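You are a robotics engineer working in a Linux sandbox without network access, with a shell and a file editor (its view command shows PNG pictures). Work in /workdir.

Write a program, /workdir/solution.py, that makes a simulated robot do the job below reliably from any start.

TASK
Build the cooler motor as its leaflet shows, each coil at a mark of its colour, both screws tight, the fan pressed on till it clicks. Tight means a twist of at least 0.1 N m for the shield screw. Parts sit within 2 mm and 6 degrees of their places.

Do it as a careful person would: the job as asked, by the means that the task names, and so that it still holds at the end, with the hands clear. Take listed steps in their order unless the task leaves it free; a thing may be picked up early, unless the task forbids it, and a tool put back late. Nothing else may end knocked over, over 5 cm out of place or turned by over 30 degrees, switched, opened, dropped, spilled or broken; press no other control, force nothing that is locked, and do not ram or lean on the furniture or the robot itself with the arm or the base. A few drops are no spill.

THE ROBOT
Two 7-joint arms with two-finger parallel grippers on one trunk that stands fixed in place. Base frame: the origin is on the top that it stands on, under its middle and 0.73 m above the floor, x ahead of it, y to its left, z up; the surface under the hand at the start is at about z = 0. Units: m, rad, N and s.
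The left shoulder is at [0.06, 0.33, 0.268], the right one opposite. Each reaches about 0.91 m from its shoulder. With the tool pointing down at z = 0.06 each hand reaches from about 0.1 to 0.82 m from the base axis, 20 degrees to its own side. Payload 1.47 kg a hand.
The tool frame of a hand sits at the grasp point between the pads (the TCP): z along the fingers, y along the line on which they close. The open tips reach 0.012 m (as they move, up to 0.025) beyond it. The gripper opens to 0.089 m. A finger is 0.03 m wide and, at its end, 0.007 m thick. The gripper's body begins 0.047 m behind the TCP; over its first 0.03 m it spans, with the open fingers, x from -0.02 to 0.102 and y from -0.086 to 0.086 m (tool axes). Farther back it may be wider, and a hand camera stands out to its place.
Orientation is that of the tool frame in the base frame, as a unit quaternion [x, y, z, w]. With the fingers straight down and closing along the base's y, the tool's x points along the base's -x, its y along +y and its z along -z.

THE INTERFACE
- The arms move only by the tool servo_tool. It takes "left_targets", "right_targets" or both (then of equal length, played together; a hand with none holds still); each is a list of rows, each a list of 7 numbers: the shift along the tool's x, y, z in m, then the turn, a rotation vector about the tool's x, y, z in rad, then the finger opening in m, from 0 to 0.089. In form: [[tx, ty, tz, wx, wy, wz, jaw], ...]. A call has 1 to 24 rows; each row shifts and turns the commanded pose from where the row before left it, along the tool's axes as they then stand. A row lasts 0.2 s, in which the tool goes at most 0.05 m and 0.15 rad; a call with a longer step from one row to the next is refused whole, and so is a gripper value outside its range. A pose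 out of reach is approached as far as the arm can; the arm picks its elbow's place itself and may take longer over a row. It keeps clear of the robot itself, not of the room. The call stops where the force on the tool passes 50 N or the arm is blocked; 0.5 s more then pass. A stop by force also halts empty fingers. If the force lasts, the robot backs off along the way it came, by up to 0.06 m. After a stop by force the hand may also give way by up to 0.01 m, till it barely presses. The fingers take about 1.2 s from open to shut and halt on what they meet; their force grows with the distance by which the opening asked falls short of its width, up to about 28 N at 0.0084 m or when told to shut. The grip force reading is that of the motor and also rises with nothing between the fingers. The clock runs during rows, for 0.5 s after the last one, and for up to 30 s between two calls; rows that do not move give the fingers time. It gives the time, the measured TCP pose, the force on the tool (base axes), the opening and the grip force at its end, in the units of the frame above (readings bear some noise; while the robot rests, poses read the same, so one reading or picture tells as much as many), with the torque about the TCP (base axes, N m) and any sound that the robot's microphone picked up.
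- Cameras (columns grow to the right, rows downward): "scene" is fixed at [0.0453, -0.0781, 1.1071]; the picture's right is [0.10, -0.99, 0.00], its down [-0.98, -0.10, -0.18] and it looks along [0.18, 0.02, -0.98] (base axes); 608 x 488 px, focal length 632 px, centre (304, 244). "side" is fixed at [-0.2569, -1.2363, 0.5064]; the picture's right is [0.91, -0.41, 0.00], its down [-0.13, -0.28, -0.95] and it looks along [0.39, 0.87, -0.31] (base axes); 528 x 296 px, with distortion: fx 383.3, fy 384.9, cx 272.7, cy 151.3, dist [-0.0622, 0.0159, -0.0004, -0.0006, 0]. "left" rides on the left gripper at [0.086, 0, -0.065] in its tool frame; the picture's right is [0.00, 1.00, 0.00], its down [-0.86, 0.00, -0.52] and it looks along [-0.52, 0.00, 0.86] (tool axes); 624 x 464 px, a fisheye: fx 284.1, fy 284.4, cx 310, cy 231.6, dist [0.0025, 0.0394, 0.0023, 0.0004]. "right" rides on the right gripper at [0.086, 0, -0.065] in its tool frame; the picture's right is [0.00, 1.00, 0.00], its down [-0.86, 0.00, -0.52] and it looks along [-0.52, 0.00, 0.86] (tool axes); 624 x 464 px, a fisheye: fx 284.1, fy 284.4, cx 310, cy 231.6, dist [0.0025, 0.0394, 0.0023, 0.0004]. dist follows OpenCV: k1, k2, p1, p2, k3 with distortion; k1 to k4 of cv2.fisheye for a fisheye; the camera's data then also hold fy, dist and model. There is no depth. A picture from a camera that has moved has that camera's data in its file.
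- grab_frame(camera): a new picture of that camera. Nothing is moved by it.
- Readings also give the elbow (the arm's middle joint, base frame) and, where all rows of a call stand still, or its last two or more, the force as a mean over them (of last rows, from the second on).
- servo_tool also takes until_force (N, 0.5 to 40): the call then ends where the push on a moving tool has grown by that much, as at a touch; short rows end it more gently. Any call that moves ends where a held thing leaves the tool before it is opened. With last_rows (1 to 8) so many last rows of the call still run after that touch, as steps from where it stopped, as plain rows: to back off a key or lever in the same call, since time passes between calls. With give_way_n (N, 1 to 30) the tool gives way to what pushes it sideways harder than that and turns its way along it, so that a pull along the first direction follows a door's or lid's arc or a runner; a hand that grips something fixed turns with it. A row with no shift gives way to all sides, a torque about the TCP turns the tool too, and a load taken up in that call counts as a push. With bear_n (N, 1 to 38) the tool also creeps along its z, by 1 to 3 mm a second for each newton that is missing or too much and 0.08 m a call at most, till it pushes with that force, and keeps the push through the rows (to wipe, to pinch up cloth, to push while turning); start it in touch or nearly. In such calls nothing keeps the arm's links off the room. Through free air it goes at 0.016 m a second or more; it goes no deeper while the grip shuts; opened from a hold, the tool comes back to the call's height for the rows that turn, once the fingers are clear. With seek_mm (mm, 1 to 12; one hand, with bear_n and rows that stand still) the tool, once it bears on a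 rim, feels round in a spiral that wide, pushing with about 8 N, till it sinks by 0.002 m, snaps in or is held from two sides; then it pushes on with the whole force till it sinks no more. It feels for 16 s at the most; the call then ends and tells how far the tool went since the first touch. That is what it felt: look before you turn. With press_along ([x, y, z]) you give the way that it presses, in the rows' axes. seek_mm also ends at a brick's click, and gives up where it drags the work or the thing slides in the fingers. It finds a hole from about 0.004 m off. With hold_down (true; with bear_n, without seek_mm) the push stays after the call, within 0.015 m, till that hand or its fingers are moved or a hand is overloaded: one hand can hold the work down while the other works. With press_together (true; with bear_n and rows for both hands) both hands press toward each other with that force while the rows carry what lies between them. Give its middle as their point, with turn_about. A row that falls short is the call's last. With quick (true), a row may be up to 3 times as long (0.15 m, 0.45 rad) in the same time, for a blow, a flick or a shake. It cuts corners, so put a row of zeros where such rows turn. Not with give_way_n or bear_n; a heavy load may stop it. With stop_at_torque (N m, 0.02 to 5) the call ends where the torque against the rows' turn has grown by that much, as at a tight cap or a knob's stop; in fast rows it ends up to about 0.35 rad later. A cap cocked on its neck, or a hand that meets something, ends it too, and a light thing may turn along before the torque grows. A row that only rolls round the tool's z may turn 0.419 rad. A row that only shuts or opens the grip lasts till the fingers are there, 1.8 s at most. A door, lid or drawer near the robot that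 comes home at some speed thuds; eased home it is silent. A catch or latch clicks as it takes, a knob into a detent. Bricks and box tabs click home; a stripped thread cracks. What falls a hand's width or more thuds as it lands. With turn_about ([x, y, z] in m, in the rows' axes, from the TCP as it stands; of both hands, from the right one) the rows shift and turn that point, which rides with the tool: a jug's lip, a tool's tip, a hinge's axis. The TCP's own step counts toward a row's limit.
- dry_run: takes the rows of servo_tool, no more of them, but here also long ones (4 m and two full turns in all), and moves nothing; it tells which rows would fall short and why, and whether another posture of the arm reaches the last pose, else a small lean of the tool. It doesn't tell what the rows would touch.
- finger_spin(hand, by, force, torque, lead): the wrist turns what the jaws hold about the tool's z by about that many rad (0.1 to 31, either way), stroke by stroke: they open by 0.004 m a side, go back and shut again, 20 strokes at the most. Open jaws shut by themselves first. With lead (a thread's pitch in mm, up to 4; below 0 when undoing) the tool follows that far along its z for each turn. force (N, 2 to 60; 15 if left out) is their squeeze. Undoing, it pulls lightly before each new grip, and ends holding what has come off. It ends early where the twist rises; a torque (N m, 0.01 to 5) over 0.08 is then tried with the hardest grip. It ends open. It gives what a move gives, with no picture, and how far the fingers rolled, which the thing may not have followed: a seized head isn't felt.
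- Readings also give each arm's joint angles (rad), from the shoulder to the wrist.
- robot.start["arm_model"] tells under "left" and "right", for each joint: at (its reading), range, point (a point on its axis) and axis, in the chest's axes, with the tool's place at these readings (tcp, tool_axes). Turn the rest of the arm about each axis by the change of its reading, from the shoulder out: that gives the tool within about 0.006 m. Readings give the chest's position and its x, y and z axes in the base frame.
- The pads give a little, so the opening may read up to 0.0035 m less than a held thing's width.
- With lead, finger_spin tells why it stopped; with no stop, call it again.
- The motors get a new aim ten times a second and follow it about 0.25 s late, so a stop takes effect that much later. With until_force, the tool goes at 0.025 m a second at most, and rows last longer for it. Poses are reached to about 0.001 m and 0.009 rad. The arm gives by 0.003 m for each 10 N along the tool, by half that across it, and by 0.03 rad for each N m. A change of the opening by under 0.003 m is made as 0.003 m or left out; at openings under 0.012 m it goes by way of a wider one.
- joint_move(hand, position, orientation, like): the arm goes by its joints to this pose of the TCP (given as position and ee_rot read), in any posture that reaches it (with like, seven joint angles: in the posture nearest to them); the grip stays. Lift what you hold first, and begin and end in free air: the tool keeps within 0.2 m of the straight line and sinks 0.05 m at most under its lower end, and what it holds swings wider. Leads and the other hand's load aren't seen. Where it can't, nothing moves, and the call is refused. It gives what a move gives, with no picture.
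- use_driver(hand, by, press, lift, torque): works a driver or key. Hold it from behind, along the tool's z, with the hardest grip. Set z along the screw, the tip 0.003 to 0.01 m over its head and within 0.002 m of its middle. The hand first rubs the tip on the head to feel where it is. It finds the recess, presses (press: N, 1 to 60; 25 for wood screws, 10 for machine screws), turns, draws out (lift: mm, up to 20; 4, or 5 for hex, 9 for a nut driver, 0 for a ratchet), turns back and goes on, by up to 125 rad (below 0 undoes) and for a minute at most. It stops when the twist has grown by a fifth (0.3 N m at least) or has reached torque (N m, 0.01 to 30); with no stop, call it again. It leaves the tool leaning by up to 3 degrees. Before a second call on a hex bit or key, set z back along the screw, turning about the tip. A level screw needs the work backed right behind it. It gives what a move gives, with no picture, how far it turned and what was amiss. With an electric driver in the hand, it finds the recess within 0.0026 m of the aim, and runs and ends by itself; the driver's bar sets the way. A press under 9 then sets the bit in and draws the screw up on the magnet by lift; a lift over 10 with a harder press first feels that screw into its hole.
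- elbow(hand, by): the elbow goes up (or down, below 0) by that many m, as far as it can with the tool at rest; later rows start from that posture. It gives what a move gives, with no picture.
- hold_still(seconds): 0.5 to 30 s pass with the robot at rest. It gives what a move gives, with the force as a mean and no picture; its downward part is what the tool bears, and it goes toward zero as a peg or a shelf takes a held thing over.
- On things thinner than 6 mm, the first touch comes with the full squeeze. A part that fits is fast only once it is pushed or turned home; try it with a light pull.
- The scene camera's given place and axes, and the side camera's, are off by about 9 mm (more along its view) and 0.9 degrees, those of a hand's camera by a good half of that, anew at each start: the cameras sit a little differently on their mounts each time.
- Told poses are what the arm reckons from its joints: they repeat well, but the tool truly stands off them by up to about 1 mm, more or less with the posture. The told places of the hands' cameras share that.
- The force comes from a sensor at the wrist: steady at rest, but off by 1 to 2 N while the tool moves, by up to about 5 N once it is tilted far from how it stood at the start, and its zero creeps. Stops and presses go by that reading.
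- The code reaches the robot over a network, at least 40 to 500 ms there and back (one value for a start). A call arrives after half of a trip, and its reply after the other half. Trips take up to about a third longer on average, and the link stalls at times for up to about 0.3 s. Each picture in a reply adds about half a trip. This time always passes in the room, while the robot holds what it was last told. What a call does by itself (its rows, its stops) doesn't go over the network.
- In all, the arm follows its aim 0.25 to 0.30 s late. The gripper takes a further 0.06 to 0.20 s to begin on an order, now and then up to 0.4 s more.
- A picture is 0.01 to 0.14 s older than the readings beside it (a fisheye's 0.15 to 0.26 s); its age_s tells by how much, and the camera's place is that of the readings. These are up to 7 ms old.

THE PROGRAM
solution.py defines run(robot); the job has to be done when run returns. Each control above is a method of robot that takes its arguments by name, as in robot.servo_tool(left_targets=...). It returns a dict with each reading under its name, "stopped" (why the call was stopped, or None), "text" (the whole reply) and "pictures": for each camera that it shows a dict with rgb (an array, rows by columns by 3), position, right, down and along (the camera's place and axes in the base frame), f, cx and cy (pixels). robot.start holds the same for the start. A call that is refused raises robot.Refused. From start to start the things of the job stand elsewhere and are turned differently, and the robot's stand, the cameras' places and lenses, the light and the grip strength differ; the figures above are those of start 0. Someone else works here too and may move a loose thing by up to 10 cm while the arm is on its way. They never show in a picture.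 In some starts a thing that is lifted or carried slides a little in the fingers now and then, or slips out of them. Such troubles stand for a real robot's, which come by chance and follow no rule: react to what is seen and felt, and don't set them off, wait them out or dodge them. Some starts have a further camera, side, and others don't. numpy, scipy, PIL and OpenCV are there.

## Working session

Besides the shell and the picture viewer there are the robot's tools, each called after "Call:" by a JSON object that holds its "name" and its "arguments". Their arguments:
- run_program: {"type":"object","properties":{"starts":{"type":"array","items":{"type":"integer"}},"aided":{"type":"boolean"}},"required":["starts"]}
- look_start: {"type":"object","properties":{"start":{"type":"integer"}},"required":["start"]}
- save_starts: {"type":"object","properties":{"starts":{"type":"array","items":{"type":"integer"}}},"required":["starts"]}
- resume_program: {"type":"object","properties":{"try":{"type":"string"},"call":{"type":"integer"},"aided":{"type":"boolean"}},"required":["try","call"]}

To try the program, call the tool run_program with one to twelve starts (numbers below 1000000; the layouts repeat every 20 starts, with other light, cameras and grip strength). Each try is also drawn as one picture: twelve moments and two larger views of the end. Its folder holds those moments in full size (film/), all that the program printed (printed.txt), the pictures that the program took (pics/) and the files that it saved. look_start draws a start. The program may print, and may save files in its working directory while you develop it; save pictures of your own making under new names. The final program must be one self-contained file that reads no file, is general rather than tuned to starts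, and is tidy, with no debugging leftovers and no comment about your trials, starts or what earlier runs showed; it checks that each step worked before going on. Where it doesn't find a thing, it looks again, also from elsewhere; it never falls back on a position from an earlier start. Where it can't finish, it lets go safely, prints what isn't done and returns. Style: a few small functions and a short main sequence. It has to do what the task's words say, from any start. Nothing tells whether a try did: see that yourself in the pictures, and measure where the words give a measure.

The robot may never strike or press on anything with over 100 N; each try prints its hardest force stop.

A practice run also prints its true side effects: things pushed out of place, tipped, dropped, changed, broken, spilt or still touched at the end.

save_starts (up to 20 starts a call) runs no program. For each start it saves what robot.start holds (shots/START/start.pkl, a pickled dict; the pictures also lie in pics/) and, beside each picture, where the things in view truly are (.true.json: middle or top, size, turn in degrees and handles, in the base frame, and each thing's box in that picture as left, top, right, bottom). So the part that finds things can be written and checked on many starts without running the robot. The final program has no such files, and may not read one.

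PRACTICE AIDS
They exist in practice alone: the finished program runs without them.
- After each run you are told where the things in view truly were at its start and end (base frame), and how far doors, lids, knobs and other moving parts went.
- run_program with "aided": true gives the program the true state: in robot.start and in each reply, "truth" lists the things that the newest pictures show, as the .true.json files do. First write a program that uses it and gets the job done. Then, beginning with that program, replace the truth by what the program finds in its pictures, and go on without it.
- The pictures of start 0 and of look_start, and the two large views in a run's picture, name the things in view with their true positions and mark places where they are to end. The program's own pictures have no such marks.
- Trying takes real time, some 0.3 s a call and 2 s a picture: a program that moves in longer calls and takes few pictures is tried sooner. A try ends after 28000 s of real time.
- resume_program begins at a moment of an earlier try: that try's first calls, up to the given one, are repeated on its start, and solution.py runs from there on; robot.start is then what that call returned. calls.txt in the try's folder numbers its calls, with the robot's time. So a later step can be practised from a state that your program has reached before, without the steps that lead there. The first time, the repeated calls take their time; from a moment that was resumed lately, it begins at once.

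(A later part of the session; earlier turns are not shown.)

```bash
cd /workdir; cat src/e_bench.py src/z_main.py
```

```text
# ---------------------------------------------------------------- what is known of the bench

KINDS = (HOUSING, SHIELD, BLOCK, DRIVER, FAN, RED_COIL, YELLOW_COIL, ROTOR, RAIL, BEARING, WASHER, SPACER,
         SLINGER, SCREW)
SURE = 0.25  # the likeness from which a thing counts as seen
DEBUG = False


def best_views(views, place, radius, count):
    """The views that show most of what lies round a place, from nearest by."""
    def poorness(view):
        shown = view.shows(place + level_shifts(0.6 * radius, 3)).mean()
        return (length(view.eye - place) ** 2 + 4 * radius ** 2) / (view.eye[2] * shown ** 2 + 1e-9)
    return [view for view in sorted(views, key=poorness)[:count] if poorness(view) < 100]


def square(place, reach):
    return [(middle - reach, middle + reach) for middle in place[:2]]


class Bench:
    """The arms and the things seen so far. A thing with a score of 0 has gone from its place."""

    def __init__(self, robot):
        self.robot, self.arms = robot, [Arm(robot, side) for side in ("left", "right")]
        self.stands = [Thing(POST, np.eye(4), 1)] + [Thing(COLUMN, shift(*arm.base), 1) for arm in self.arms]
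        self.things, self.mistakes, self.area = [], [], ((-0.02, 0.72), (-0.6, 0.3))
        self.marks = {RED_COIL: [], YELLOW_COIL: []}
        self.unchecked = None  # the arm, the part and the hold of a part that was let go over its seat

    def other(self, arm):
        return self.arms[1 - self.arms.index(arm)]

    def look(self, arm, reply=None):
        reply = reply or self.robot.grab_frame(camera=arm.side)
        load = [solid.placed(arm.held.at) for solid in arm.held.kind.solids] if arm.held else []
        return arm.view(reply["pictures"][arm.side], load + arm.links(False) + self.other(arm).links(True))

    def of(self, kind):
        return [thing for thing in self.things if thing.kind is kind]

    def near(self, place, reach, but=None):
        return [thing for thing in self.stands + self.things
                if thing is not but and thing.score and length(thing.place[:2] - place[:2]) < thing.kind.radius + reach]

    def room(self, tool, points, but=None):
        """How far these points of the tool keep off all things."""
        points = carried(tool, points)
        return min([0.03] + [clearance(thing.kind.solids, thing.at, points) for thing in self.near(tool[:3, 3], 0.25, but)])

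    def floors(self, kind, place):
        """The heights on which a thing of that kind could rest about there."""
        supports = [thing for thing in self.near(place, 0.01) if thing.fitted or thing.kind in (RAIL, BLOCK)]
        if kind.radius > 0.03 or not supports:
            return {0.0, PEG_HEIGHT} if kind in (WASHER, BEARING) and not self.of(RAIL) else {0.0}
        rays = unit(level_shifts(0.005, 3) - (0, 0, 1))
        depths = [cast(thing.kind.solids, thing.at, place * (1, 1, 0) + (0, 0, 1), rays)[0] for thing in supports]
        return set(np.maximum(1 - np.min(depths, axis=0), 0).round(3).tolist())

    def locate(self, kind, views, place, reach, but=None):
        """The likeliest thing of that kind near a place, if any. Colours tell where it is, edges how it lies."""
        views = best_views(views, place, kind.radius, 3)
        hiding, guesses, found = self.near(place, 0.08, but), [], []
        floors = self.floors(kind, place) if views else ()
        if kind is SCREW:
            screws = [screw_near(views, place, floor, max(reach, 0.01), hiding) for floor in floors]
            return max(screws, key=lambda screw: screw.score, default=None)
        for floor, stance in product(floors, range(len(kind.stances))):
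            poses = best_poses(kind, kind.poses(place, floor, stance), views[:2], reach, hiding)
            unlike = [at for at in poses if length(step_between(poses[0], at)[3:]) > 0.7]
            guesses += [(likeness(kind, at, views[:2], hiding), at) for at in [poses[0], *unlike[:1]]]
        guesses.sort(key=lambda guess: -guess[0])
        for score, at in guesses[:4]:
            if score > max(0.3 * SURE, guesses[0][0] - 0.25):
                tilt = 2 if kind is ROTOR and at[2, 2] < 0.99 else 0.01  # it may lean on something
                for _ in range(3 if kind in (DRIVER, RAIL) else 1):
                    at, explained = refine(kind, at, views[:2], (4, 4, 0.01, tilt, tilt, 10), hiding)
                thing = Thing(kind, at, likeness(kind, at, views, hiding))
                found.append((max(explained, 1) * (thing.score + 0.2), thing))
                if DEBUG: print("      ", kind.name, at[:3, 3].round(3), round(heading(at[:3, 0])), at[2].round(1)[:3], round(score, 2), round(thing.score, 2), round(explained))
        return max(found, key=lambda pair: pair[0], default=(0, None))[1]

    def taken(self, found):
        """Whether a known thing is where this one seems to be."""
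        return any(clearance(thing.kind.solids, thing.at, found.place[None]) < 0
                   or clearance(thing.kind.solids, thing.at, carried(found.at, found.kind.corners)) < -0.3 * found.kind.radius
                   or (thing.kind.key == found.kind.key and apart(thing.at, found.at) < 0.8 * found.kind.radius)
                   for thing in self.near(found.place, 0.05))

    def merit(self, thing):
        """A find's score, which counts less in an unusual stance, and for a screw right beside other things:
        their edges look like one."""
        unusual = abs(thing.at[2, 2] - thing.kind.stances[0][0][2, 2]) > 0.5
        crowded = thing.kind is SCREW and max(1 - self.room(thing.at, np.zeros((1, 3)), thing) / 0.015, 0)
        return thing.score / (1 + unusual + 2 * crowded)

    def search(self, kinds, views, area, on_top=False):
        """Adds what the views show of the things that are not yet known; with `on_top`, also on other things.
        A thing that has toppled may hide its telltale colour, so any unexplained spot is tried in the end."""
        for kind, colour in [(kind, kind.key) for kind in kinds] + [(kind, "other") for kind in kinds if kind.radius < 0.06]:
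            missing = kind.count - len(self.of(kind))
            if not missing:
                continue
            hiding = [thing for thing in self.near(np.zeros(3), np.inf)
                      if not (thing.kind is RAIL and kind in (WASHER, BEARING))
                      and not (on_top and thing.kind in (RAIL, BLOCK, HOUSING, SHIELD) and colour != "other")]
            places, found = hints(kind, colour, views, area, hiding), []
            for place in places[:missing + 9]:
                if sum(self.merit(thing) > 1.8 * SURE for thing in found) < missing:
                    thing = self.locate(kind, views, place, 0.075 if kind is DRIVER else 0.5 * kind.radius)
                    if thing and not self.taken(thing) and all(apart(thing.at, other.at) > 0.003 for other in found):
                        thing.score *= 0.7 ** sum(old.kind is kind and apart(old.at, thing.at) < 0.01 for old in self.mistakes)
                        found.append(thing)
            note(kind.name, colour, len(places), [(*t.place[:2].round(3).tolist(), round(t.score, 2)) for t in found])
            for thing in sorted(found, key=self.merit, reverse=True):
                inside = all(low < value < high for value, (low, high) in zip(thing.place, area))
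                if inside and thing.score > SURE and len(self.of(kind)) < kind.count and not self.taken(thing):
                    self.things.append(thing)

    def place_leaflet(self, views):
        self.search([LEAFLET], views, ((0.3, 0.85), self.area[1]))
        for leaflet in self.of(LEAFLET):
            leaflet.at = leaflet_pose(leaflet.at, views)

    def track(self, thing, views, freedom):
        """The pose in these views of the motor's leading part, or None where the newest does not show it about there."""
        kind, hiding = self.seen_as(thing, 0.12)
        turned = best_poses(kind, [thing.at @ turn("z", angle) for angle in range(-15, 16, 3)], views, 0.005, hiding)[0]
        starts = [thing.at, turned] if length(step_between(thing.at, turned) * (8, 8, 0, 0, 0, 1)) > 0.03 else [thing.at]
        at = best_fit(kind, starts, views, freedom, hiding)
        voted = best_poses(kind, [at], views[-1:], 0.015, hiding)[0]
        scores = [likeness(kind, guess, views[-1:], hiding) for guess in (at, voted)]
        note("track", kind.name, np.round(scores, 2), (step_between(thing.at, at) * (1e3, 1e3, 1e3, 57, 57, 57)).round(1),
             round(apart(at, voted) * 1e3, 1), len(starts))
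        return at if scores[0] > 0.4 * SURE and (apart(at, voted) < 0.004 or scores[0] > 0.85 * scores[1]) else None

    def seen_as(self, lead, reach):
        """The shape that the motor shows with this leading part, and the things round it that may hide some of it."""
        hiding = self.near(lead.place, reach, lead)
        if lead.kind is HOUSING:
            return HOUSING, hiding
        return CLOSED, [thing for thing in hiding if not (thing.fitted and thing.kind in (HOUSING, SCREW))]

    def confirm(self, thing, views):
        """Measures a loose thing afresh from near by."""
        found = self.locate(thing.kind, views, thing.place, 0.012, thing)
        hiding = self.near(thing.place, 0.08, thing)
        if not found or found.score < 0.8 * SURE or likeness(thing.kind, found.at, views[-1:], hiding) < 0.4 * SURE:
            self.lose(thing)
            raise Trouble(f"the {thing.kind.name} is not where it was")
        at = thing.kind.nearest_twin(found.at, thing.at)
        step, thing.at, thing.score = step_between(thing.at, at), at, found.score
        note("confirm", thing.kind.name, round(found.score, 2), (step * (1e3, 1e3, 1e3, 57, 57, 57)).round(1))
        if length(step[3:]) > 0.4:
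            raise Trouble(f"the {thing.kind.name} lies otherwise than it seemed")

    def lose(self, thing):
        thing.score, thing.fitted = 0.0, False
        self.mistakes.append(Thing(thing.kind, thing.at))

    def part(self, kind):
        return next((thing for thing in self.of(kind) if thing.fitted), None)

    @property
    def lead(self):
        """The part by which the motor is best seen."""
        return self.part(SHIELD) or self.part(HOUSING)

    @property
    def motor(self):
        """The motor's pose on the bench's top."""
        return shift(z=-self.lead.place[2]) @ self.lead.at

    def move_motor(self, change):
        for thing in self.things:
            if thing.fitted:
                thing.at = change @ thing.at

    def track_motor(self, views):
        """Follows the motor, which stands loose."""
        lead = self.lead
        at = self.track(lead, views, (2, 2, 1 if len(views) > 1 else 0.1, 0.01, 0.01, 3))
        moved = at is None
        if moved:
            at = self.whereabouts(lead, views[-1:])
        self.move_motor(shift(z=lead.place[2] - at[2, 3]) @ at @ inverse(lead.at))
        if moved:
            raise Trouble("the motor is not where it was")

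    def whereabouts(self, lead, views):
        """The pose of the motor's leading part after the motor has been moved."""
        kind, hiding = self.seen_as(lead, 0.25)
        hiding = [thing for thing in hiding if not thing.fitted]
        at = best_poses(kind, [lead.at @ turn("z", angle) for angle in range(-90, 90, 6)], views, 0.11, hiding)[0]
        at = refine(kind, at, views, (4, 4, 0.1, 0.01, 0.01, 8), hiding)[0]
        return at if likeness(kind, at, views, hiding) > 0.5 * SURE else lead.at


def note(*words):
    print("   ", *words)


# ---------------------------------------------------------------- the job

BEFORE_SCREWING = [Step(WASHER, 6, 9.4, drop=9.5), Step(BEARING, 11, 13.8, drop=1.2),
                   *[Step(kind, 30, 49.4, drop=7.5) for kind in (RED_COIL, YELLOW_COIL) for _ in range(4)],
                   Step(ROTOR, 49.2, 90.8), Step(SPACER, 48.5, 53.3, gap=13), Step(BEARING, 57, 61.3, gap=14),
                   Step(SHIELD, 55, 68.2, gap=18, drags=0), *[Step(SCREW, 48, 59.3, drop=1.5, drags=8)] * 2]
AFTER_SCREWING = [Step(SLINGER, 71, 74.1, gap=14), Step(FAN, 87, 96)]


def screw_down(bench):
    home = persist(find, bench, DRIVER)[0].at
    try:
        for screw in bench.of(SCREW):
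            screw.tried = ()
            persist(tighten, bench, screw, tries=8)
    finally:
        persist(return_driver, bench, home, tries=6)


def clear_away(bench):
    """Lays down what is still held and takes both hands out of the way."""
    for arm in bench.arms:
        if arm.held:
            set_aside(bench, arm)
    for arm in bench.arms:
        park(bench, arm)


def run(robot):
    bench = Bench(robot)
    jobs = ([("finding the parts", survey, 1, ())] + [(step.kind.name, fit, 8, [step]) for step in BEFORE_SCREWING]
            + [("tightening the screws", screw_down, 1, ())] + [(step.kind.name, fit, 8, [step]) for step in AFTER_SCREWING])
    with suppress(Trouble):
        while jobs:
            name, action, tries, arguments = jobs[0]
            note("=====", name)
            persist(action, bench, *arguments, tries=tries)
            jobs.pop(0)
    with suppress(Trouble):
        persist(clear_away, bench)
    print("Not done: " + ", ".join(job[0] for job in jobs) if jobs else "The motor is built.")
```

```bash
cd /workdir; cat src/g_handling.py
```

```text
# ---------------------------------------------------------------- taking things and laying them down

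def holds(height, width, depth, headings=(0,), leans=(0,), offsets=(0,), cost=0.0, frame=UPRIGHT, spare=SPARE):
    """Ways to pinch a thing at a height on its axis; that point lies `depth` behind the fingertips and
    one of the `offsets` beside the pads' middle (mm, degrees)."""
    return [Hold(frame @ shift(z=height * MM) @ turn("z", angle) @ turn("x", 180) @ turn("y", lean)
                 @ shift(offset * MM, 0, depth * MM - finger_reach(width * MM)), width * MM,
                 cost + min(abs(lean), 45) / 18 + abs(offset) / 14, min(width * MM + spare, OPEN))
            for angle, lean, offset in product(headings, leans, offsets)]


def corner_holds(height, width, headings=(0,)):
    """Holds by the lower corner of leaning fingers, or by the edge of upright ones."""
    return [hold for side, cost in ((1, 0.4), (-1, 0.9))
            for hold in holds(height, width, 2.5, headings, side * np.array((0, 12, 24, 35, 46)), [side * 11], cost)]


def far_holds(height, width):
    """Holds that get at a ring close to the arm's own column, which wide open fingers come nearer to."""
    return holds(height, width, 1, (0, 7), [-35], [-8.5], 1.5, spare=OPEN)


ANY_LEAN, ANY_OFFSET = (-90, -65, -45, -33, -20, 0, 20, 33, 45, 65, 90), (0, -11, 11)
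COIL_HOLDS = holds(16.5, 16.8, 3.4, (90, 270), frame=shift(x=-0.0011))
HOLDS = {  # these serve to fit the thing
    WASHER: holds(0, 26, 3.5) + corner_holds(0, 26) + holds(0, 26, 1.2, cost=2),
    BEARING: holds(2, 26, 3.5) + corner_holds(2.5, 26),
    RED_COIL: COIL_HOLDS, YELLOW_COIL: COIL_HOLDS,
    ROTOR: holds(13, 10, 6, leans=range(-45, 46, 15)) + holds(36, 8, 3, leans=both(45), cost=2),
    SPACER: holds(0, 16, 3.5) + corner_holds(1.5, 16),
    SHIELD: holds(10, 38, 3, turns(20, 180)) + corner_holds(11.5, 38, turns(60, 180)),
    SCREW: holds(10, 11, 3.3, leans=[-31], offsets=[11.3]),
    SLINGER: holds(0, 26, 2) + corner_holds(2, 26),
    FAN: holds(6, 24, 5, (0, 30)) + corner_holds(6, 24),
    DRIVER: holds(-14, 27.5, 10, leans=[90])}
COIL_SHIFTS = (holds(3, 26, 6, (90, 270), ANY_LEAN) + holds(3, 26, 6, (0, 180), ANY_LEAN, cost=1)
               + holds(0, 26, 3, turns(90), (-57, -33, 33, 57), both(10), cost=0.5)
               + holds(0, 40, 3, (0, 180), range(-135, 136, 15), cost=2, frame=turn("x", 90)))
SHIFTING_HOLDS = {  # these serve only to move it to a better spot
    RED_COIL: COIL_SHIFTS, YELLOW_COIL: COIL_SHIFTS,
    ROTOR: (holds(-20, 44, 8, leans=(-120, -90, -62, 62, 90, 120), cost=0.5)
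            + holds(13, 10, 6, leans=(-90, -62, 62, 90), cost=1)),
    BEARING: far_holds(1.5, 26), SPACER: far_holds(1, 16), SLINGER: far_holds(2.3, 26),
    SCREW: (holds(10, 11, 4, leans=both(81), offsets=ANY_OFFSET)
            + holds(10, 11, 3, leans=(-111, -51, 51, 111), offsets=both(11), cost=0.5)
            + holds(-4, 6, 2.5, leans=(-135, -81, 81, 135), offsets=both(11), cost=1.5)
            + holds(0, 24, 2, (0, 180), offsets=ANY_OFFSET, cost=3, frame=turn("x", 90))),
    DRIVER: holds(-14, 27.5, 10, leans=[-90]) + holds(-14, 27.5, 4, leans=(-115, -65, 65, 115), cost=2)}


def handiest(bench, arm, thing, poses, hold):
    """(cost, pose): the one of these poses of the thing, or of their twins, at which the arm best has that hold."""
    poses = [at @ twin for at in poses for twin in thing.kind.twins]
    tools = [at @ hold.tool for at in poses]
    again = [sum(np.abs(tool - tried).max() < 0.3 for tried in thing.tried) for tool in tools]
    load = carried(inverse(hold.tool), thing.kind.corners)
    cost, index = best_tool(bench, arm, tools, hold.opening, load, thing, extra=0.7 * np.array(again) ** 2)
    return cost, poses[index or 0]


def best_move(bench, thing, start, goals, choice):
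    """(arm, hold, the twin of `start` to which the hold refers) for taking the thing to one of its goals,
    which are listed by arm; None if none of the holds in `choice` will do."""
    least, move = np.inf, None
    for hold, arm in product(sorted(choice, key=lambda hold: hold.cost), goals):
        if hold.cost + 0.3 < least:
            cost, twin = handiest(bench, arm, thing, [start], hold)
            cost += hold.cost + 0.2 * arm.parked
            if cost < least:
                cost += handiest(bench, arm, thing, goals[arm], hold)[0]
            if cost < least:
                least, move = cost, (arm, hold, twin)
    note("move", thing.kind.name, round(least, 1), move and (move[0].side, round(move[1].cost, 1)))
    return move


def where_to(bench, arm, poses):
    """The handiest of these poses for the held thing; None if the arm has it at none of them."""
    cost, at = handiest(bench, arm, arm.held, poses, arm.hold())
    return at if np.isfinite(cost) else None


def track_held(arm, view, freedom=None):
    """Corrects the held thing's pose in the tool: it may have slid, and the driver may have swung between the pads."""
    freedom = freedom or ((0.3, 0.5, 1.5, 1, 3, 1) if arm.held.kind is DRIVER else (0.05, 0.4, 1, 0.3, 0.05, 1))
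    at = refine(arm.held.kind, view.tool @ arm.grasp, [arm.unmasked(view)], freedom, axes=view.tool[:3, :3])[0]
    note("held", arm.held.kind.name, (step_between(arm.grasp, inverse(view.tool) @ at) * (1e3, 1e3, 1e3, 57, 57, 57)).round(1))
    arm.held.at, arm.grasp = at, inverse(view.tool) @ at


def close_on(arm, thing, hold):
    arm.grip(0)
    note("gap", round(arm.gap * 1e3, 1), hold.width * 1e3)
    if not hold.width - 0.0045 < arm.gap < hold.width + 0.002:
        arm.grip(max(arm.gap, hold.width) + SPARE)
        raise Trouble(f"the fingers did not close on the {thing.kind.name} as they should")
    arm.held, arm.grasp = thing, inverse(hold.tool)
    arm.grasp[[0, 2], 3] = carried(inverse(arm.tool), thing.place)[[0, 2]]


def pick(bench, thing, arm, hold, twin):
    thing.at = twin
    thing.tried += (twin @ hold.tool,)
    arm.grip(hold.opening)
    views = [look_over(bench, arm, thing.at @ hold.tool, thing.place)]
    bench.confirm(thing, views)
    come_down(arm, raised(thing.at @ hold.tool, arm.outline(), thing.top + 0.02))
    bench.confirm(thing, views + [bench.look(arm)])
    tool = thing.at @ hold.tool
    if bench.room(tool, arm.outline(), thing) < 0:
        raise Trouble(f"there is no room for the fingers at the {thing.kind.name}")
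    arm.slide(raised(tool, arm.outline(), thing.top + 0.008), force=4)
    if arm.feel(tool, pace=0.002) > 0.0025:
        raise Trouble(f"the fingers met something at the {thing.kind.name}")
    close_on(arm, thing, hold)
    lift(arm)


def lay_down(bench, arm, at):
    """Sets the held thing on the bench in that pose."""
    thing = arm.held
    travel(bench, arm, raised(at @ inverse(arm.grasp), arm.outline()))
    track_held(arm, bench.look(arm))
    tool = at @ inverse(arm.grasp)
    arm.slide(raised(tool, arm.outline(), 0.06))
    arm.feel(shift(z=0.012) @ tool, pace=0.004)
    arm.feel(shift(z=-0.006) @ tool)
    if thing.kind.foot(thing.at) > 0.008:
        bench.stands.append(Thing(thing.kind, at, 1))
        raise Trouble(f"something is in the way of the {thing.kind.name}")
    arm.release()
    thing.at, thing.tried = at, ()
    lift(arm)


def free_poses(bench, thing, stance):
    """Spot by spot, the poses in which the thing would rest with room all round; first where both arms reach."""
    points = skin(thing.kind.solids, 0.015)
    for spot in sorted(grid(((0.15, 0.51), (-0.36, 0.36)), 0.06), key=lambda spot: length(spot - (0.33, 0, 0))):
        choice = thing.kind.poses(spot, 0, stance)
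        poses = [at for at in choice[::len(choice) // 13 + 1] if bench.room(at, points, thing) > 0.028]
        if poses:
            yield poses


def set_aside(bench, arm):
    for stance in range(len(arm.held.kind.stances)):
        for poses in free_poses(bench, arm.held, stance):
            at = where_to(bench, arm, poses)
            if at is not None:
                return lay_down(bench, arm, at)
    raise Trouble(f"there is no spot for the {arm.held.kind.name}")


def way_aside(bench, thing, goals=None):
    """(move, poses) that take a thing to a free spot, if possible so that one more move takes it to a goal,
    or at least sets it upright."""
    kind, choice = thing.kind, HOLDS[thing.kind] + SHIFTING_HOLDS.get(thing.kind, [])

    def ready(at):
        return not goals or best_move(bench, thing, at, goals, HOLDS[kind])

    def rightable(at):
        return not goals or best_move(bench, thing, at, dict.fromkeys(bench.arms, kind.poses(at[:3, 3])[::2]), choice)

    for stance, helps in ((0, ready), (min(kind.stance_of(thing.at), ON_ITS_SIDE), rightable)):
        for poses in islice(free_poses(bench, thing, stance), 0, 12, 3):
            if best_move(bench, thing, thing.at, dict.fromkeys(bench.arms, poses), choice):
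                poses = list(filter(helps, poses))
                move = poses and best_move(bench, thing, thing.at, dict.fromkeys(bench.arms, poses), choice)
                if move:
                    return move, poses
    return None


def hindrance(bench, place, way, but):
    """The loose thing near a place without which `way()` gives a way, if there is one."""
    for other in sorted(bench.near(place, 0.15, but), key=lambda other: length(other.place - place)):
        if other.kind in HOLDS and not other.fitted:
            score, other.score = other.score, 0.0
            found, other.score = way(), score
            if found:
                return other
    return None


def shift_over(bench, thing, goals):
    """Moves a thing to a better spot, or else what keeps the hands from it or from its goals."""
    def placeable():
        return any(np.isfinite(handiest(bench, arm, thing, goals[arm], hold)[0]) for arm in goals for hold in HOLDS[thing.kind])

    if placeable():
        moved, way = thing, way_aside(bench, thing, goals) or way_aside(bench, thing)
        if not way:
            moved = hindrance(bench, thing.place, lambda: way_aside(bench, thing), thing)
    else:
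        moved, way = hindrance(bench, next(iter(goals.values()))[0][:3, 3], placeable, thing), None
    way = way or moved and way_aside(bench, moved)
    if not way:
        bench.lose(moved or thing)
        raise Trouble(f"neither hand gets at the {thing.kind.name} or its place")
    (arm, hold, twin), poses = way
    pick(bench, moved, arm, hold, twin)
    at = where_to(bench, arm, poses)
    return set_aside(bench, arm) if at is None else lay_down(bench, arm, at)


def fetch(bench, kind, goals):
    """Takes a thing of that kind so that it can be brought to one of the goals; gives the arm that has it."""
    things = sorted(find(bench, kind), key=lambda thing: 0.1 * len(thing.tried) - bench.merit(thing))
    for _ in range(4):
        for thing in things:
            move = best_move(bench, thing, thing.at, goals, HOLDS[kind])
            if move:
                pick(bench, thing, *move)
                return move[0]
        shift_over(bench, things[0], goals)
    raise Trouble(f"the {kind.name} cannot be taken the right way")


def holder(bench):
    return next((arm for arm in bench.arms if arm.held), None)
```

```bash
cd /workdir; cat src/h_fitting.py src/i_driving.py
```

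```text
# ---------------------------------------------------------------- fitting the parts

HARDEST_PUSH = 44  # N


@dataclass
class Step:
    """A part's place in the motor (mm): the height of its middle, the height at which fingertips `gap` apart rest on
    it, how far above its seat it is let go, and from how far above that it would drag along what it sticks on."""
    kind: Kind
    height: float
    felt: float
    gap: float = 0
    drop: float = 0.5
    drags: float = np.inf

    def seats(self, bench):
        """The part's free seats, in the motor's frame."""
        radius, angles = ((COIL_RADIUS, bench.marks[self.kind]) if self.kind in bench.marks else
                          (LUG_RADIUS, (90, 270)) if self.kind is SCREW else (0, [0]))
        seats = [turn("z", angle) @ shift(radius, 0, self.height * MM) for angle in angles]
        fitted = [thing.place for thing in bench.of(self.kind) if thing.fitted]
        return [seat for seat in seats if all(length((bench.motor @ seat)[:3, 3] - place) > 0.01 for place in fitted)]


def motor_top(bench):
    return max(thing.top for thing in bench.things if thing.fitted)


def lower_in(arm, tool, step):
    """Lowers the held part till the tool is there, feeling round for the way where it sticks; True if it got there."""
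    searches = 2
    for force in (3, 3, 6, 6, 6, 6, 6):
        before = arm.tool[2, 3]
        arm.feel(shift(z=tool[2, 3] - 0.002 - arm.aim[2, 3]) @ arm.aim, force)
        left = arm.tool[2, 3] - tool[2, 3]
        note("left", round(left * 1e3, 1), ((arm.tool - tool)[:2, 3] * 1e3).round(1))
        stuck = arm.tool[2, 3] > before - 0.001
        if left < 0.0015 or stuck and searches < 1 + (left < 0.003):
            break
        searches -= stuck
        if stuck and left > step.drags * MM:
            arm.hop_down(arm.tool[2, 3] - 0.0025, force=3 if step.kind is SCREW else 6)
        elif stuck:
            reply = arm.bear(DOWN, 6, seek_mm=3)
            note("seek", reply["stopped"], ((arm.tool - tool)[:3, 3] * 1e3).round(1))
    return arm.tool[2, 3] < tool[2, 3] + 0.0045


def sight_lug(bench, arm, seat):
    """Measures the hole for the held screw from just above it."""
    lug = bench.motor @ seat
    come_down(arm, shift(z=0.022) @ lug @ inverse(arm.grasp))
    view = bench.look(arm)
    track_held(arm, view)
    found = best_fit(LUG, [shift(*aside) @ lug for aside in level_shifts(0.003, 5)], [view], (1.5, 1.5, 0.01, 0.01, 0.01, 0.01))
    note("lug", ((found - lug)[:2, 3] * 1e3).round(1))
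    bench.move_motor(shift(*(found - lug)[:2, 3]))


def insert(bench, arm, step, seat):
    """Brings the held part over its seat, lowers it in and lets go."""
    def tool():
        return shift(z=step.drop * MM) @ bench.motor @ seat @ inverse(arm.grasp)

    thing, views = arm.held, [look_over(bench, arm, tool(), bench.lead.place)]
    for gap in (0.012, 0.004):
        bench.track_motor(views)
        track_held(arm, views[-1])
        come_down(arm, raised(tool(), arm.outline(), motor_top(bench) + gap))
        views += [bench.look(arm)] if len(views) < 2 else []
    if step.kind is SCREW:
        sight_lug(bench, arm, seat)
        come_down(arm, shift(z=0.016) @ tool())
    thing.tried += (tool(),)
    hold, arm.clicked, stuck = arm.hold(), False, False
    with suppress(Trouble):  # if the part slips out now, touch will tell whether it is in
        stuck = not lower_in(arm, tool(), step)
        if step.kind is SHIELD and not stuck:
            arm.feel(tool(), force=6)  # nothing but the screws will centre it
    if stuck:
        lift(arm)
        if len(thing.tried) % 2:
            set_aside(bench, arm)
        raise Trouble(f"the {thing.kind.name} would not go in")
    if 0.0015 < apart(arm.tool, tool()) and step.kind not in (SHIELD, SCREW):
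        bench.move_motor(shift(*(arm.tool - tool())[:2, 3]))
    thing.at, thing.fitted, thing.score = bench.motor @ seat, True, 1.0
    bench.unchecked = arm, thing, hold
    arm.held = None
    arm.grip(hold.opening)


def snap_on(arm):
    """Presses down, harder and harder, till a click is heard."""
    idle = arm.push
    for _ in range(20):
        if arm.clicked or arm.push - idle > HARDEST_PUSH:
            break
        arm.feel(shift(z=-0.002) @ arm.aim, force=None, pace=0.0007)
        note("push", round(arm.push - idle, 1), arm.clicked)


def press_home(bench, arm, step, place):
    """Presses on a part with the fingertips; gives how far it stands above its seat."""
    tool = tool_down((*place[:2], step.felt * MM + finger_reach(step.gap * MM)), heading(arm.aim[:3, 0]))
    clear = max(motor_top(bench), step.felt * MM) + 0.015
    lift(arm, clear)
    arm.slide(raised(tool, arm.outline(), clear))
    arm.grip(step.gap * MM)
    arm.feel(shift(z=0.008) @ tool, pace=0.003)
    for force, enough in ((3, 0.001), (8, 0.002), (16, 0.002), (3, 0.002)):
        arm.feel(shift(z=-0.004 - 0.0004 * force) @ tool, force, pace=0.0008)
        note("proud", round((arm.tool[2, 3] - tool[2, 3]) * 1e3, 1))
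        if arm.tool[2, 3] < tool[2, 3] + enough or step.kind is FAN and force > 3:
            break
        if force > 10:
            arm.bear(DOWN, 10, seek_mm=1.5)  # a cocked part comes straight when it is wiggled
            arm.rise(0.004)
    if step.kind is FAN and abs(arm.tool[2, 3] - tool[2, 3]) < 0.005:
        snap_on(arm)
    proud = arm.tool[2, 3] - tool[2, 3]
    lift(arm, clear + 0.01)
    return proud


def lugs_are_home(bench, arm, shield):
    """Measures where the shield has come to rest; True if both its lugs are over those of the housing."""
    arm.grip(OPEN)
    views = [bench.look(arm), look_over(bench, arm, shift(z=0.05) @ arm.aim, shield.place)]
    found = best_fit(SHIELD, [shield.at @ turn("z", angle) for angle in range(-10, 11, 5)], views, (2, 2, 1, 0.01, 0.01, 2))
    shield.at = shift(z=shield.place[2] - found[2, 3]) @ found
    seat = SHIELD.nearest_twin(bench.part(HOUSING).at, shield.at)
    note("shield off by", (step_between(seat, shield.at) * (1e3, 1e3, 0, 0, 0, 57)).round(1))
    return max(apart(seat @ shift(y=y), shield.at @ shift(y=y)) for y in both(LUG_RADIUS)) < 0.003


def take_back(bench, arm, thing, hold, proud):
    """Takes a part that stands so far off its seat out of the motor again."""
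    loose = Thing(thing.kind, shift(z=proud) @ thing.at, 1.0, tried=thing.tried)
    tool = loose.at @ hold.tool
    arm.grip(hold.opening)
    come_down(arm, raised(tool, arm.outline(), max(motor_top(bench), loose.top) + 0.004))
    arm.feel(tool)
    close_on(arm, loose, hold)
    lift(arm)
    bench.things[bench.things.index(thing)] = loose


def bring(bench, step):
    """Puts a part into one of its seats."""
    def goals():
        return [shift(z=step.drop * MM) @ bench.motor @ seat for seat in step.seats(bench)]

    arm = holder(bench) or fetch(bench, step.kind, dict.fromkeys(bench.arms, goals()))
    goal = where_to(bench, arm, goals()) if arm.held.kind is step.kind else None
    if goal is None:
        set_aside(bench, arm)
        raise Trouble(f"the {step.kind.name} has to be taken another way")
    insert(bench, arm, step, inverse(bench.motor) @ shift(z=-step.drop * MM) @ goal)


def fit(bench, step):
    """Fits one part and checks by touch that it sits."""
    if bench.unchecked:
        arm, thing, hold = bench.unchecked
        bench.track_motor([look_over(bench, arm, thing.at @ hold.tool, bench.lead.place)])
    else:
        bring(bench, step)
        arm, thing, hold = bench.unchecked
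    proud = press_home(bench, arm, step, thing.place)
    sits = arm.clicked if step.kind is FAN else -0.0025 < proud < 0.002
    sits = sits and (step.kind is not SHIELD or lugs_are_home(bench, arm, thing))
    if not sits and proud > -0.0025:
        take_back(bench, arm, thing, hold, proud)
    elif not sits:
        thing.score, thing.fitted = 0.0, False
    bench.unchecked = None
    if not sits:
        raise Trouble(f"the {step.kind.name} does not sit right ({proud / MM:.1f} mm high)")


# ---------------------------------------------------------------- the screwdriver

SIDE_HOLD, END_HOLD = HOLDS[DRIVER][0], holds(-60, 32, 13, leans=(180,))[0]
STROKE = 1.5 * np.pi  # three quarters of a turn, so that the bit meets the cross again
LOOSE_RECESS, TIGHT_RECESS = 0.0572, 0.0512  # the tip's height in the screw before and after


def meeting(arm):
    """The driver's pose for passing it between this arm, which has it from the side, and the other."""
    side = np.sign(arm.base[1])
    return tool_down((0.33, side * 0.11, 0.22), side * 90, -45) @ inverse(SIDE_HOLD.tool)


def from_behind(arm):
    """Whether the arm holds the driver along its fingers."""
    return arm.grasp[2, 2] > 0.7


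def hand_over(bench, giver):
    """Passes the driver to the other hand, which takes it from the side if the giver has it from behind, and back."""
    taker, thing, back = bench.other(giver), giver.held, from_behind(giver)
    at = meeting(taker if back else giver)
    behind = max((at @ twin @ END_HOLD.tool for twin in DRIVER.twins), key=lambda tool: tool[0, 0])
    given, taken = (behind, at @ SIDE_HOLD.tool)[::1 if back else -1]
    hold = SIDE_HOLD if back else END_HOLD
    travel(bench, giver, given)
    track_held(giver, bench.look(giver), (3, 3, 3, 3, 3, 0.01) if back else (2, 0.3, 2, 1, 4, 1))
    giver.slide(DRIVER.nearest_twin(at, thing.at) @ inverse(giver.grasp))
    taker.grip(hold.width + 0.025)
    swing(bench, taker, taken @ shift(z=-0.1))
    try:
        giver.rows([np.zeros(6)])
        taker.slide(taken, force=5)
        thing.at = taken @ inverse(hold.tool)
        close_on(taker, thing, hold)
    except Trouble:
        taker.slide(taken @ shift(z=-0.1))
        raise
    giver.held = None
    giver.grip(0.06)
    giver.slide(giver.aim @ shift(z=-0.1))
    return taker


def tip_over(bench, arm, place, tip):
    """(cost, pose) of the upright tool with its point `tip` at that place, the wrist wound back for a stroke."""
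    tool = tool_down(place, heading(place - arm.base) + np.degrees(STROKE) / 2) @ shift(*-tip)
    return best_tool(bench, arm, [tool], END_HOLD.width, [tip], arm.held)[0], tool


def take_driver(bench):
    """Gets the driver into a hand that reaches both screws, held from behind; gives that arm."""
    arm = holder(bench)
    if arm and from_behind(arm):
        return arm
    tip = carried(inverse(END_HOLD.tool), TIP)
    costs = {arm: max(tip_over(bench, arm, screw.place, tip)[0] for screw in bench.of(SCREW)) for arm in bench.arms}
    goals = {giver: [meeting(giver)] for giver in bench.arms if costs[bench.other(giver)] < min(costs.values()) + 1.5}
    if not goals:
        raise Trouble("neither hand reaches the screws with the driver")
    if arm and (arm not in goals or where_to(bench, arm, goals[arm]) is None):
        set_aside(bench, arm)
    return hand_over(bench, holder(bench) or fetch(bench, DRIVER, goals))


def tip_of(arm, tool):
    return carried(tool @ arm.grasp, TIP)


def sight_tip(arm, views):
    """Finds the driver's dark tip in pictures with different backgrounds: it swings between the pads as it works."""
    def darkness(view):
        def brightness(*spots):
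            return np.mean([picked(image, view.pixels(carried(view.tool, tips + np.array(spot) * MM))) for spot in spots], 0)
        image = tints(view.rgb, view.wood)[2]
        beside = [brightness((0, y, -4), (0, y, -12)) for y in both(5.5)] + [brightness((-4, -1.5, 0), (-4, 1.5, 0), (-6, 0, 0))]
        return np.min(beside, axis=0) - brightness(*product([0], (-1, 0, 1), (-3, -6)))

    def point_at(tip):
        arm.grasp = pose(Rotation.align_vectors([tip - (0, 0, 0.012)], [(0, 0, 1)])[0].as_matrix(), tip) @ shift(*-TIP)

    x, y = np.meshgrid(np.arange(-0.03, 0.03, 0.0005), np.arange(-0.01, 0.01, 0.0005))
    tips = np.dstack([x, y, np.full(x.shape, tip_of(arm, np.eye(4))[2])])
    point_at(tips.reshape(-1, 3)[np.min([darkness(view) for view in views], axis=0).argmax()])
    fits = [inverse(view.tool) @ refine(BIT, view.tool @ arm.grasp @ shift(*TIP), [arm.unmasked(view)],
                                        (1, 1, 0.01, 0.3, 0.3, 0.01), axes=view.tool[:3, :3])[0] for view in views]
    note("tip", (tip_of(arm, np.eye(4)) * 1e3).round(1), (np.array(fits)[:, :2, 3] * 1e3).round(1).tolist())
    point_at(np.mean(fits, axis=0)[:3, 3])


def gauge(bench, arm, screw):
    """Measures the driver in the hand: its length by touching the bench near the screw, its tip by sight."""
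    spots = sorted(grid(square(screw.place, 0.16), 0.04), key=lambda spot: length(spot - screw.place))
    for spot in (spot for spot in spots if bench.room(shift(*spot), level_shifts(0.01, 3), arm.held) > 0.025):
        cost, tool = tip_over(bench, arm, spot, tip_of(arm, np.eye(4)))
        if cost < 4:
            break
    travel(bench, arm, raised(tool, arm.outline()))
    come_down(arm, shift(z=0.025) @ tool)
    if arm.feel(shift(z=-0.02) @ tool) < 0.002:
        raise Trouble("the driver's tip did not meet the bench")
    note("driver longer by", round(tip_of(arm, arm.tool)[2] * 1e3, 1))
    arm.grasp = shift(z=tip_of(arm, arm.tool)[2]) @ arm.grasp
    arm.rise(0.03)
    view = bench.look(arm)
    arm.slide(shift(0.008, 0.008, 0.01) @ arm.aim)
    sight_tip(arm, [view, bench.look(arm)])


def aim(bench, arm, screw):
    """Sets the driver's tip on the screw's head."""
    gauge(bench, arm, screw)
    tool = tip_over(bench, arm, screw.place, tip_of(arm, np.eye(4)))[1]
    views = [look_over(bench, arm, tool, bench.lead.place)]
    bench.track_motor(views)
    come_down(arm, shift(z=0.035) @ tool)
    views.append(bench.look(arm))
    bench.track_motor(views)
    for height in (0.02, 0.016):
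        arm.slide(shift(*screw.place + (0, 0, height) - tip_of(arm, views[-1].tool)) @ arm.aim, force=3)
        views.append(bench.look(arm))
    if arm.feel(shift(*screw.place - tip_of(arm, views[-1].tool)) @ arm.aim) < 0.001:
        raise Trouble("the driver missed the screw")
    note("touched", (tip_of(arm, arm.tool) * 1e3).round(1), (screw.place * 1e3).round(1))


def find_recess(arm, level):
    """Feels round on the head if the tip stands well above the level that it should have in the recess."""
    high, before = tip_of(arm, arm.tool)[2] - level, arm.aim
    if high > 0.0018:
        arm.hop_down(arm.tool[2, 3] - min(high - 0.0012, 0.0018))
        arm.grasp = shift(*(before - arm.aim)[:2, 3] @ arm.aim[:2, :3]) @ arm.grasp


def spin(arm, angle, calls=1, **options):
    """Turns the driver about its tip, the slower the more calls it may take; gives what stopped it."""
    for _ in range(calls):
        stop = arm.rows([(0, 0, 0, 0, 0, angle / calls / 24)] * 24, turn_about=tip_of(arm, np.eye(4)).tolist(), **options)["stopped"]
        if stop:
            break
    arm.aim = arm.tool
    return stop


def tighten(bench, screw):
    """Drives a screw stroke by stroke till its head is down and the twist has grown."""
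    arm = take_driver(bench)
    aim(bench, arm, screw)
    level = TIGHT_RECESS if screw.tried else LOOSE_RECESS
    screw.tried += (arm.tool,)
    for _ in range(12):
        find_recess(arm, level)
        start, before = arm.aim, tip_of(arm, arm.tool)[2]
        stop = spin(arm, STROKE, 3 if before < TIGHT_RECESS + 0.0016 else 1, bear_n=10, stop_at_torque=0.2)
        level = tip_of(arm, arm.tool)[2]
        note("stroke", round(before * 1e3, 1), ((tip_of(arm, arm.tool) - screw.place * (1, 1, 0)) * 1e3).round(1), stop)
        arm.rise(0.011)
        if stop and "torque" in stop and abs(level - TIGHT_RECESS) < 0.0015:
            return
        if stop or level < max(before - 0.0045, TIGHT_RECESS - 0.0015):
            break
        spin(arm, -STROKE)
        arm.aim = shift(z=arm.tool[2, 3] - start[2, 3]) @ start
        arm.feel(shift(z=level - before - 0.003) @ start)
    raise Trouble("the screw is not tight yet")


def return_driver(bench, home):
    """Lays the driver back where it lay."""
    poses = [shift(*aside) @ nudged(home, np.array([0, 0, 0, 0, 0, angle]))
             for aside in level_shifts(0.012, 2) for angle in (-0.15, 0, 0.15)]
    arm = holder(bench)
    if arm and from_behind(arm):
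        arm = hand_over(bench, arm)
    if arm and where_to(bench, arm, poses) is None:
        set_aside(bench, arm)
    arm = holder(bench) or fetch(bench, DRIVER, dict.fromkeys(bench.arms, poses))
    at = where_to(bench, arm, poses)
    if at is None:
        raise Trouble("the driver has to be taken another way")
    lay_down(bench, arm, at)
```

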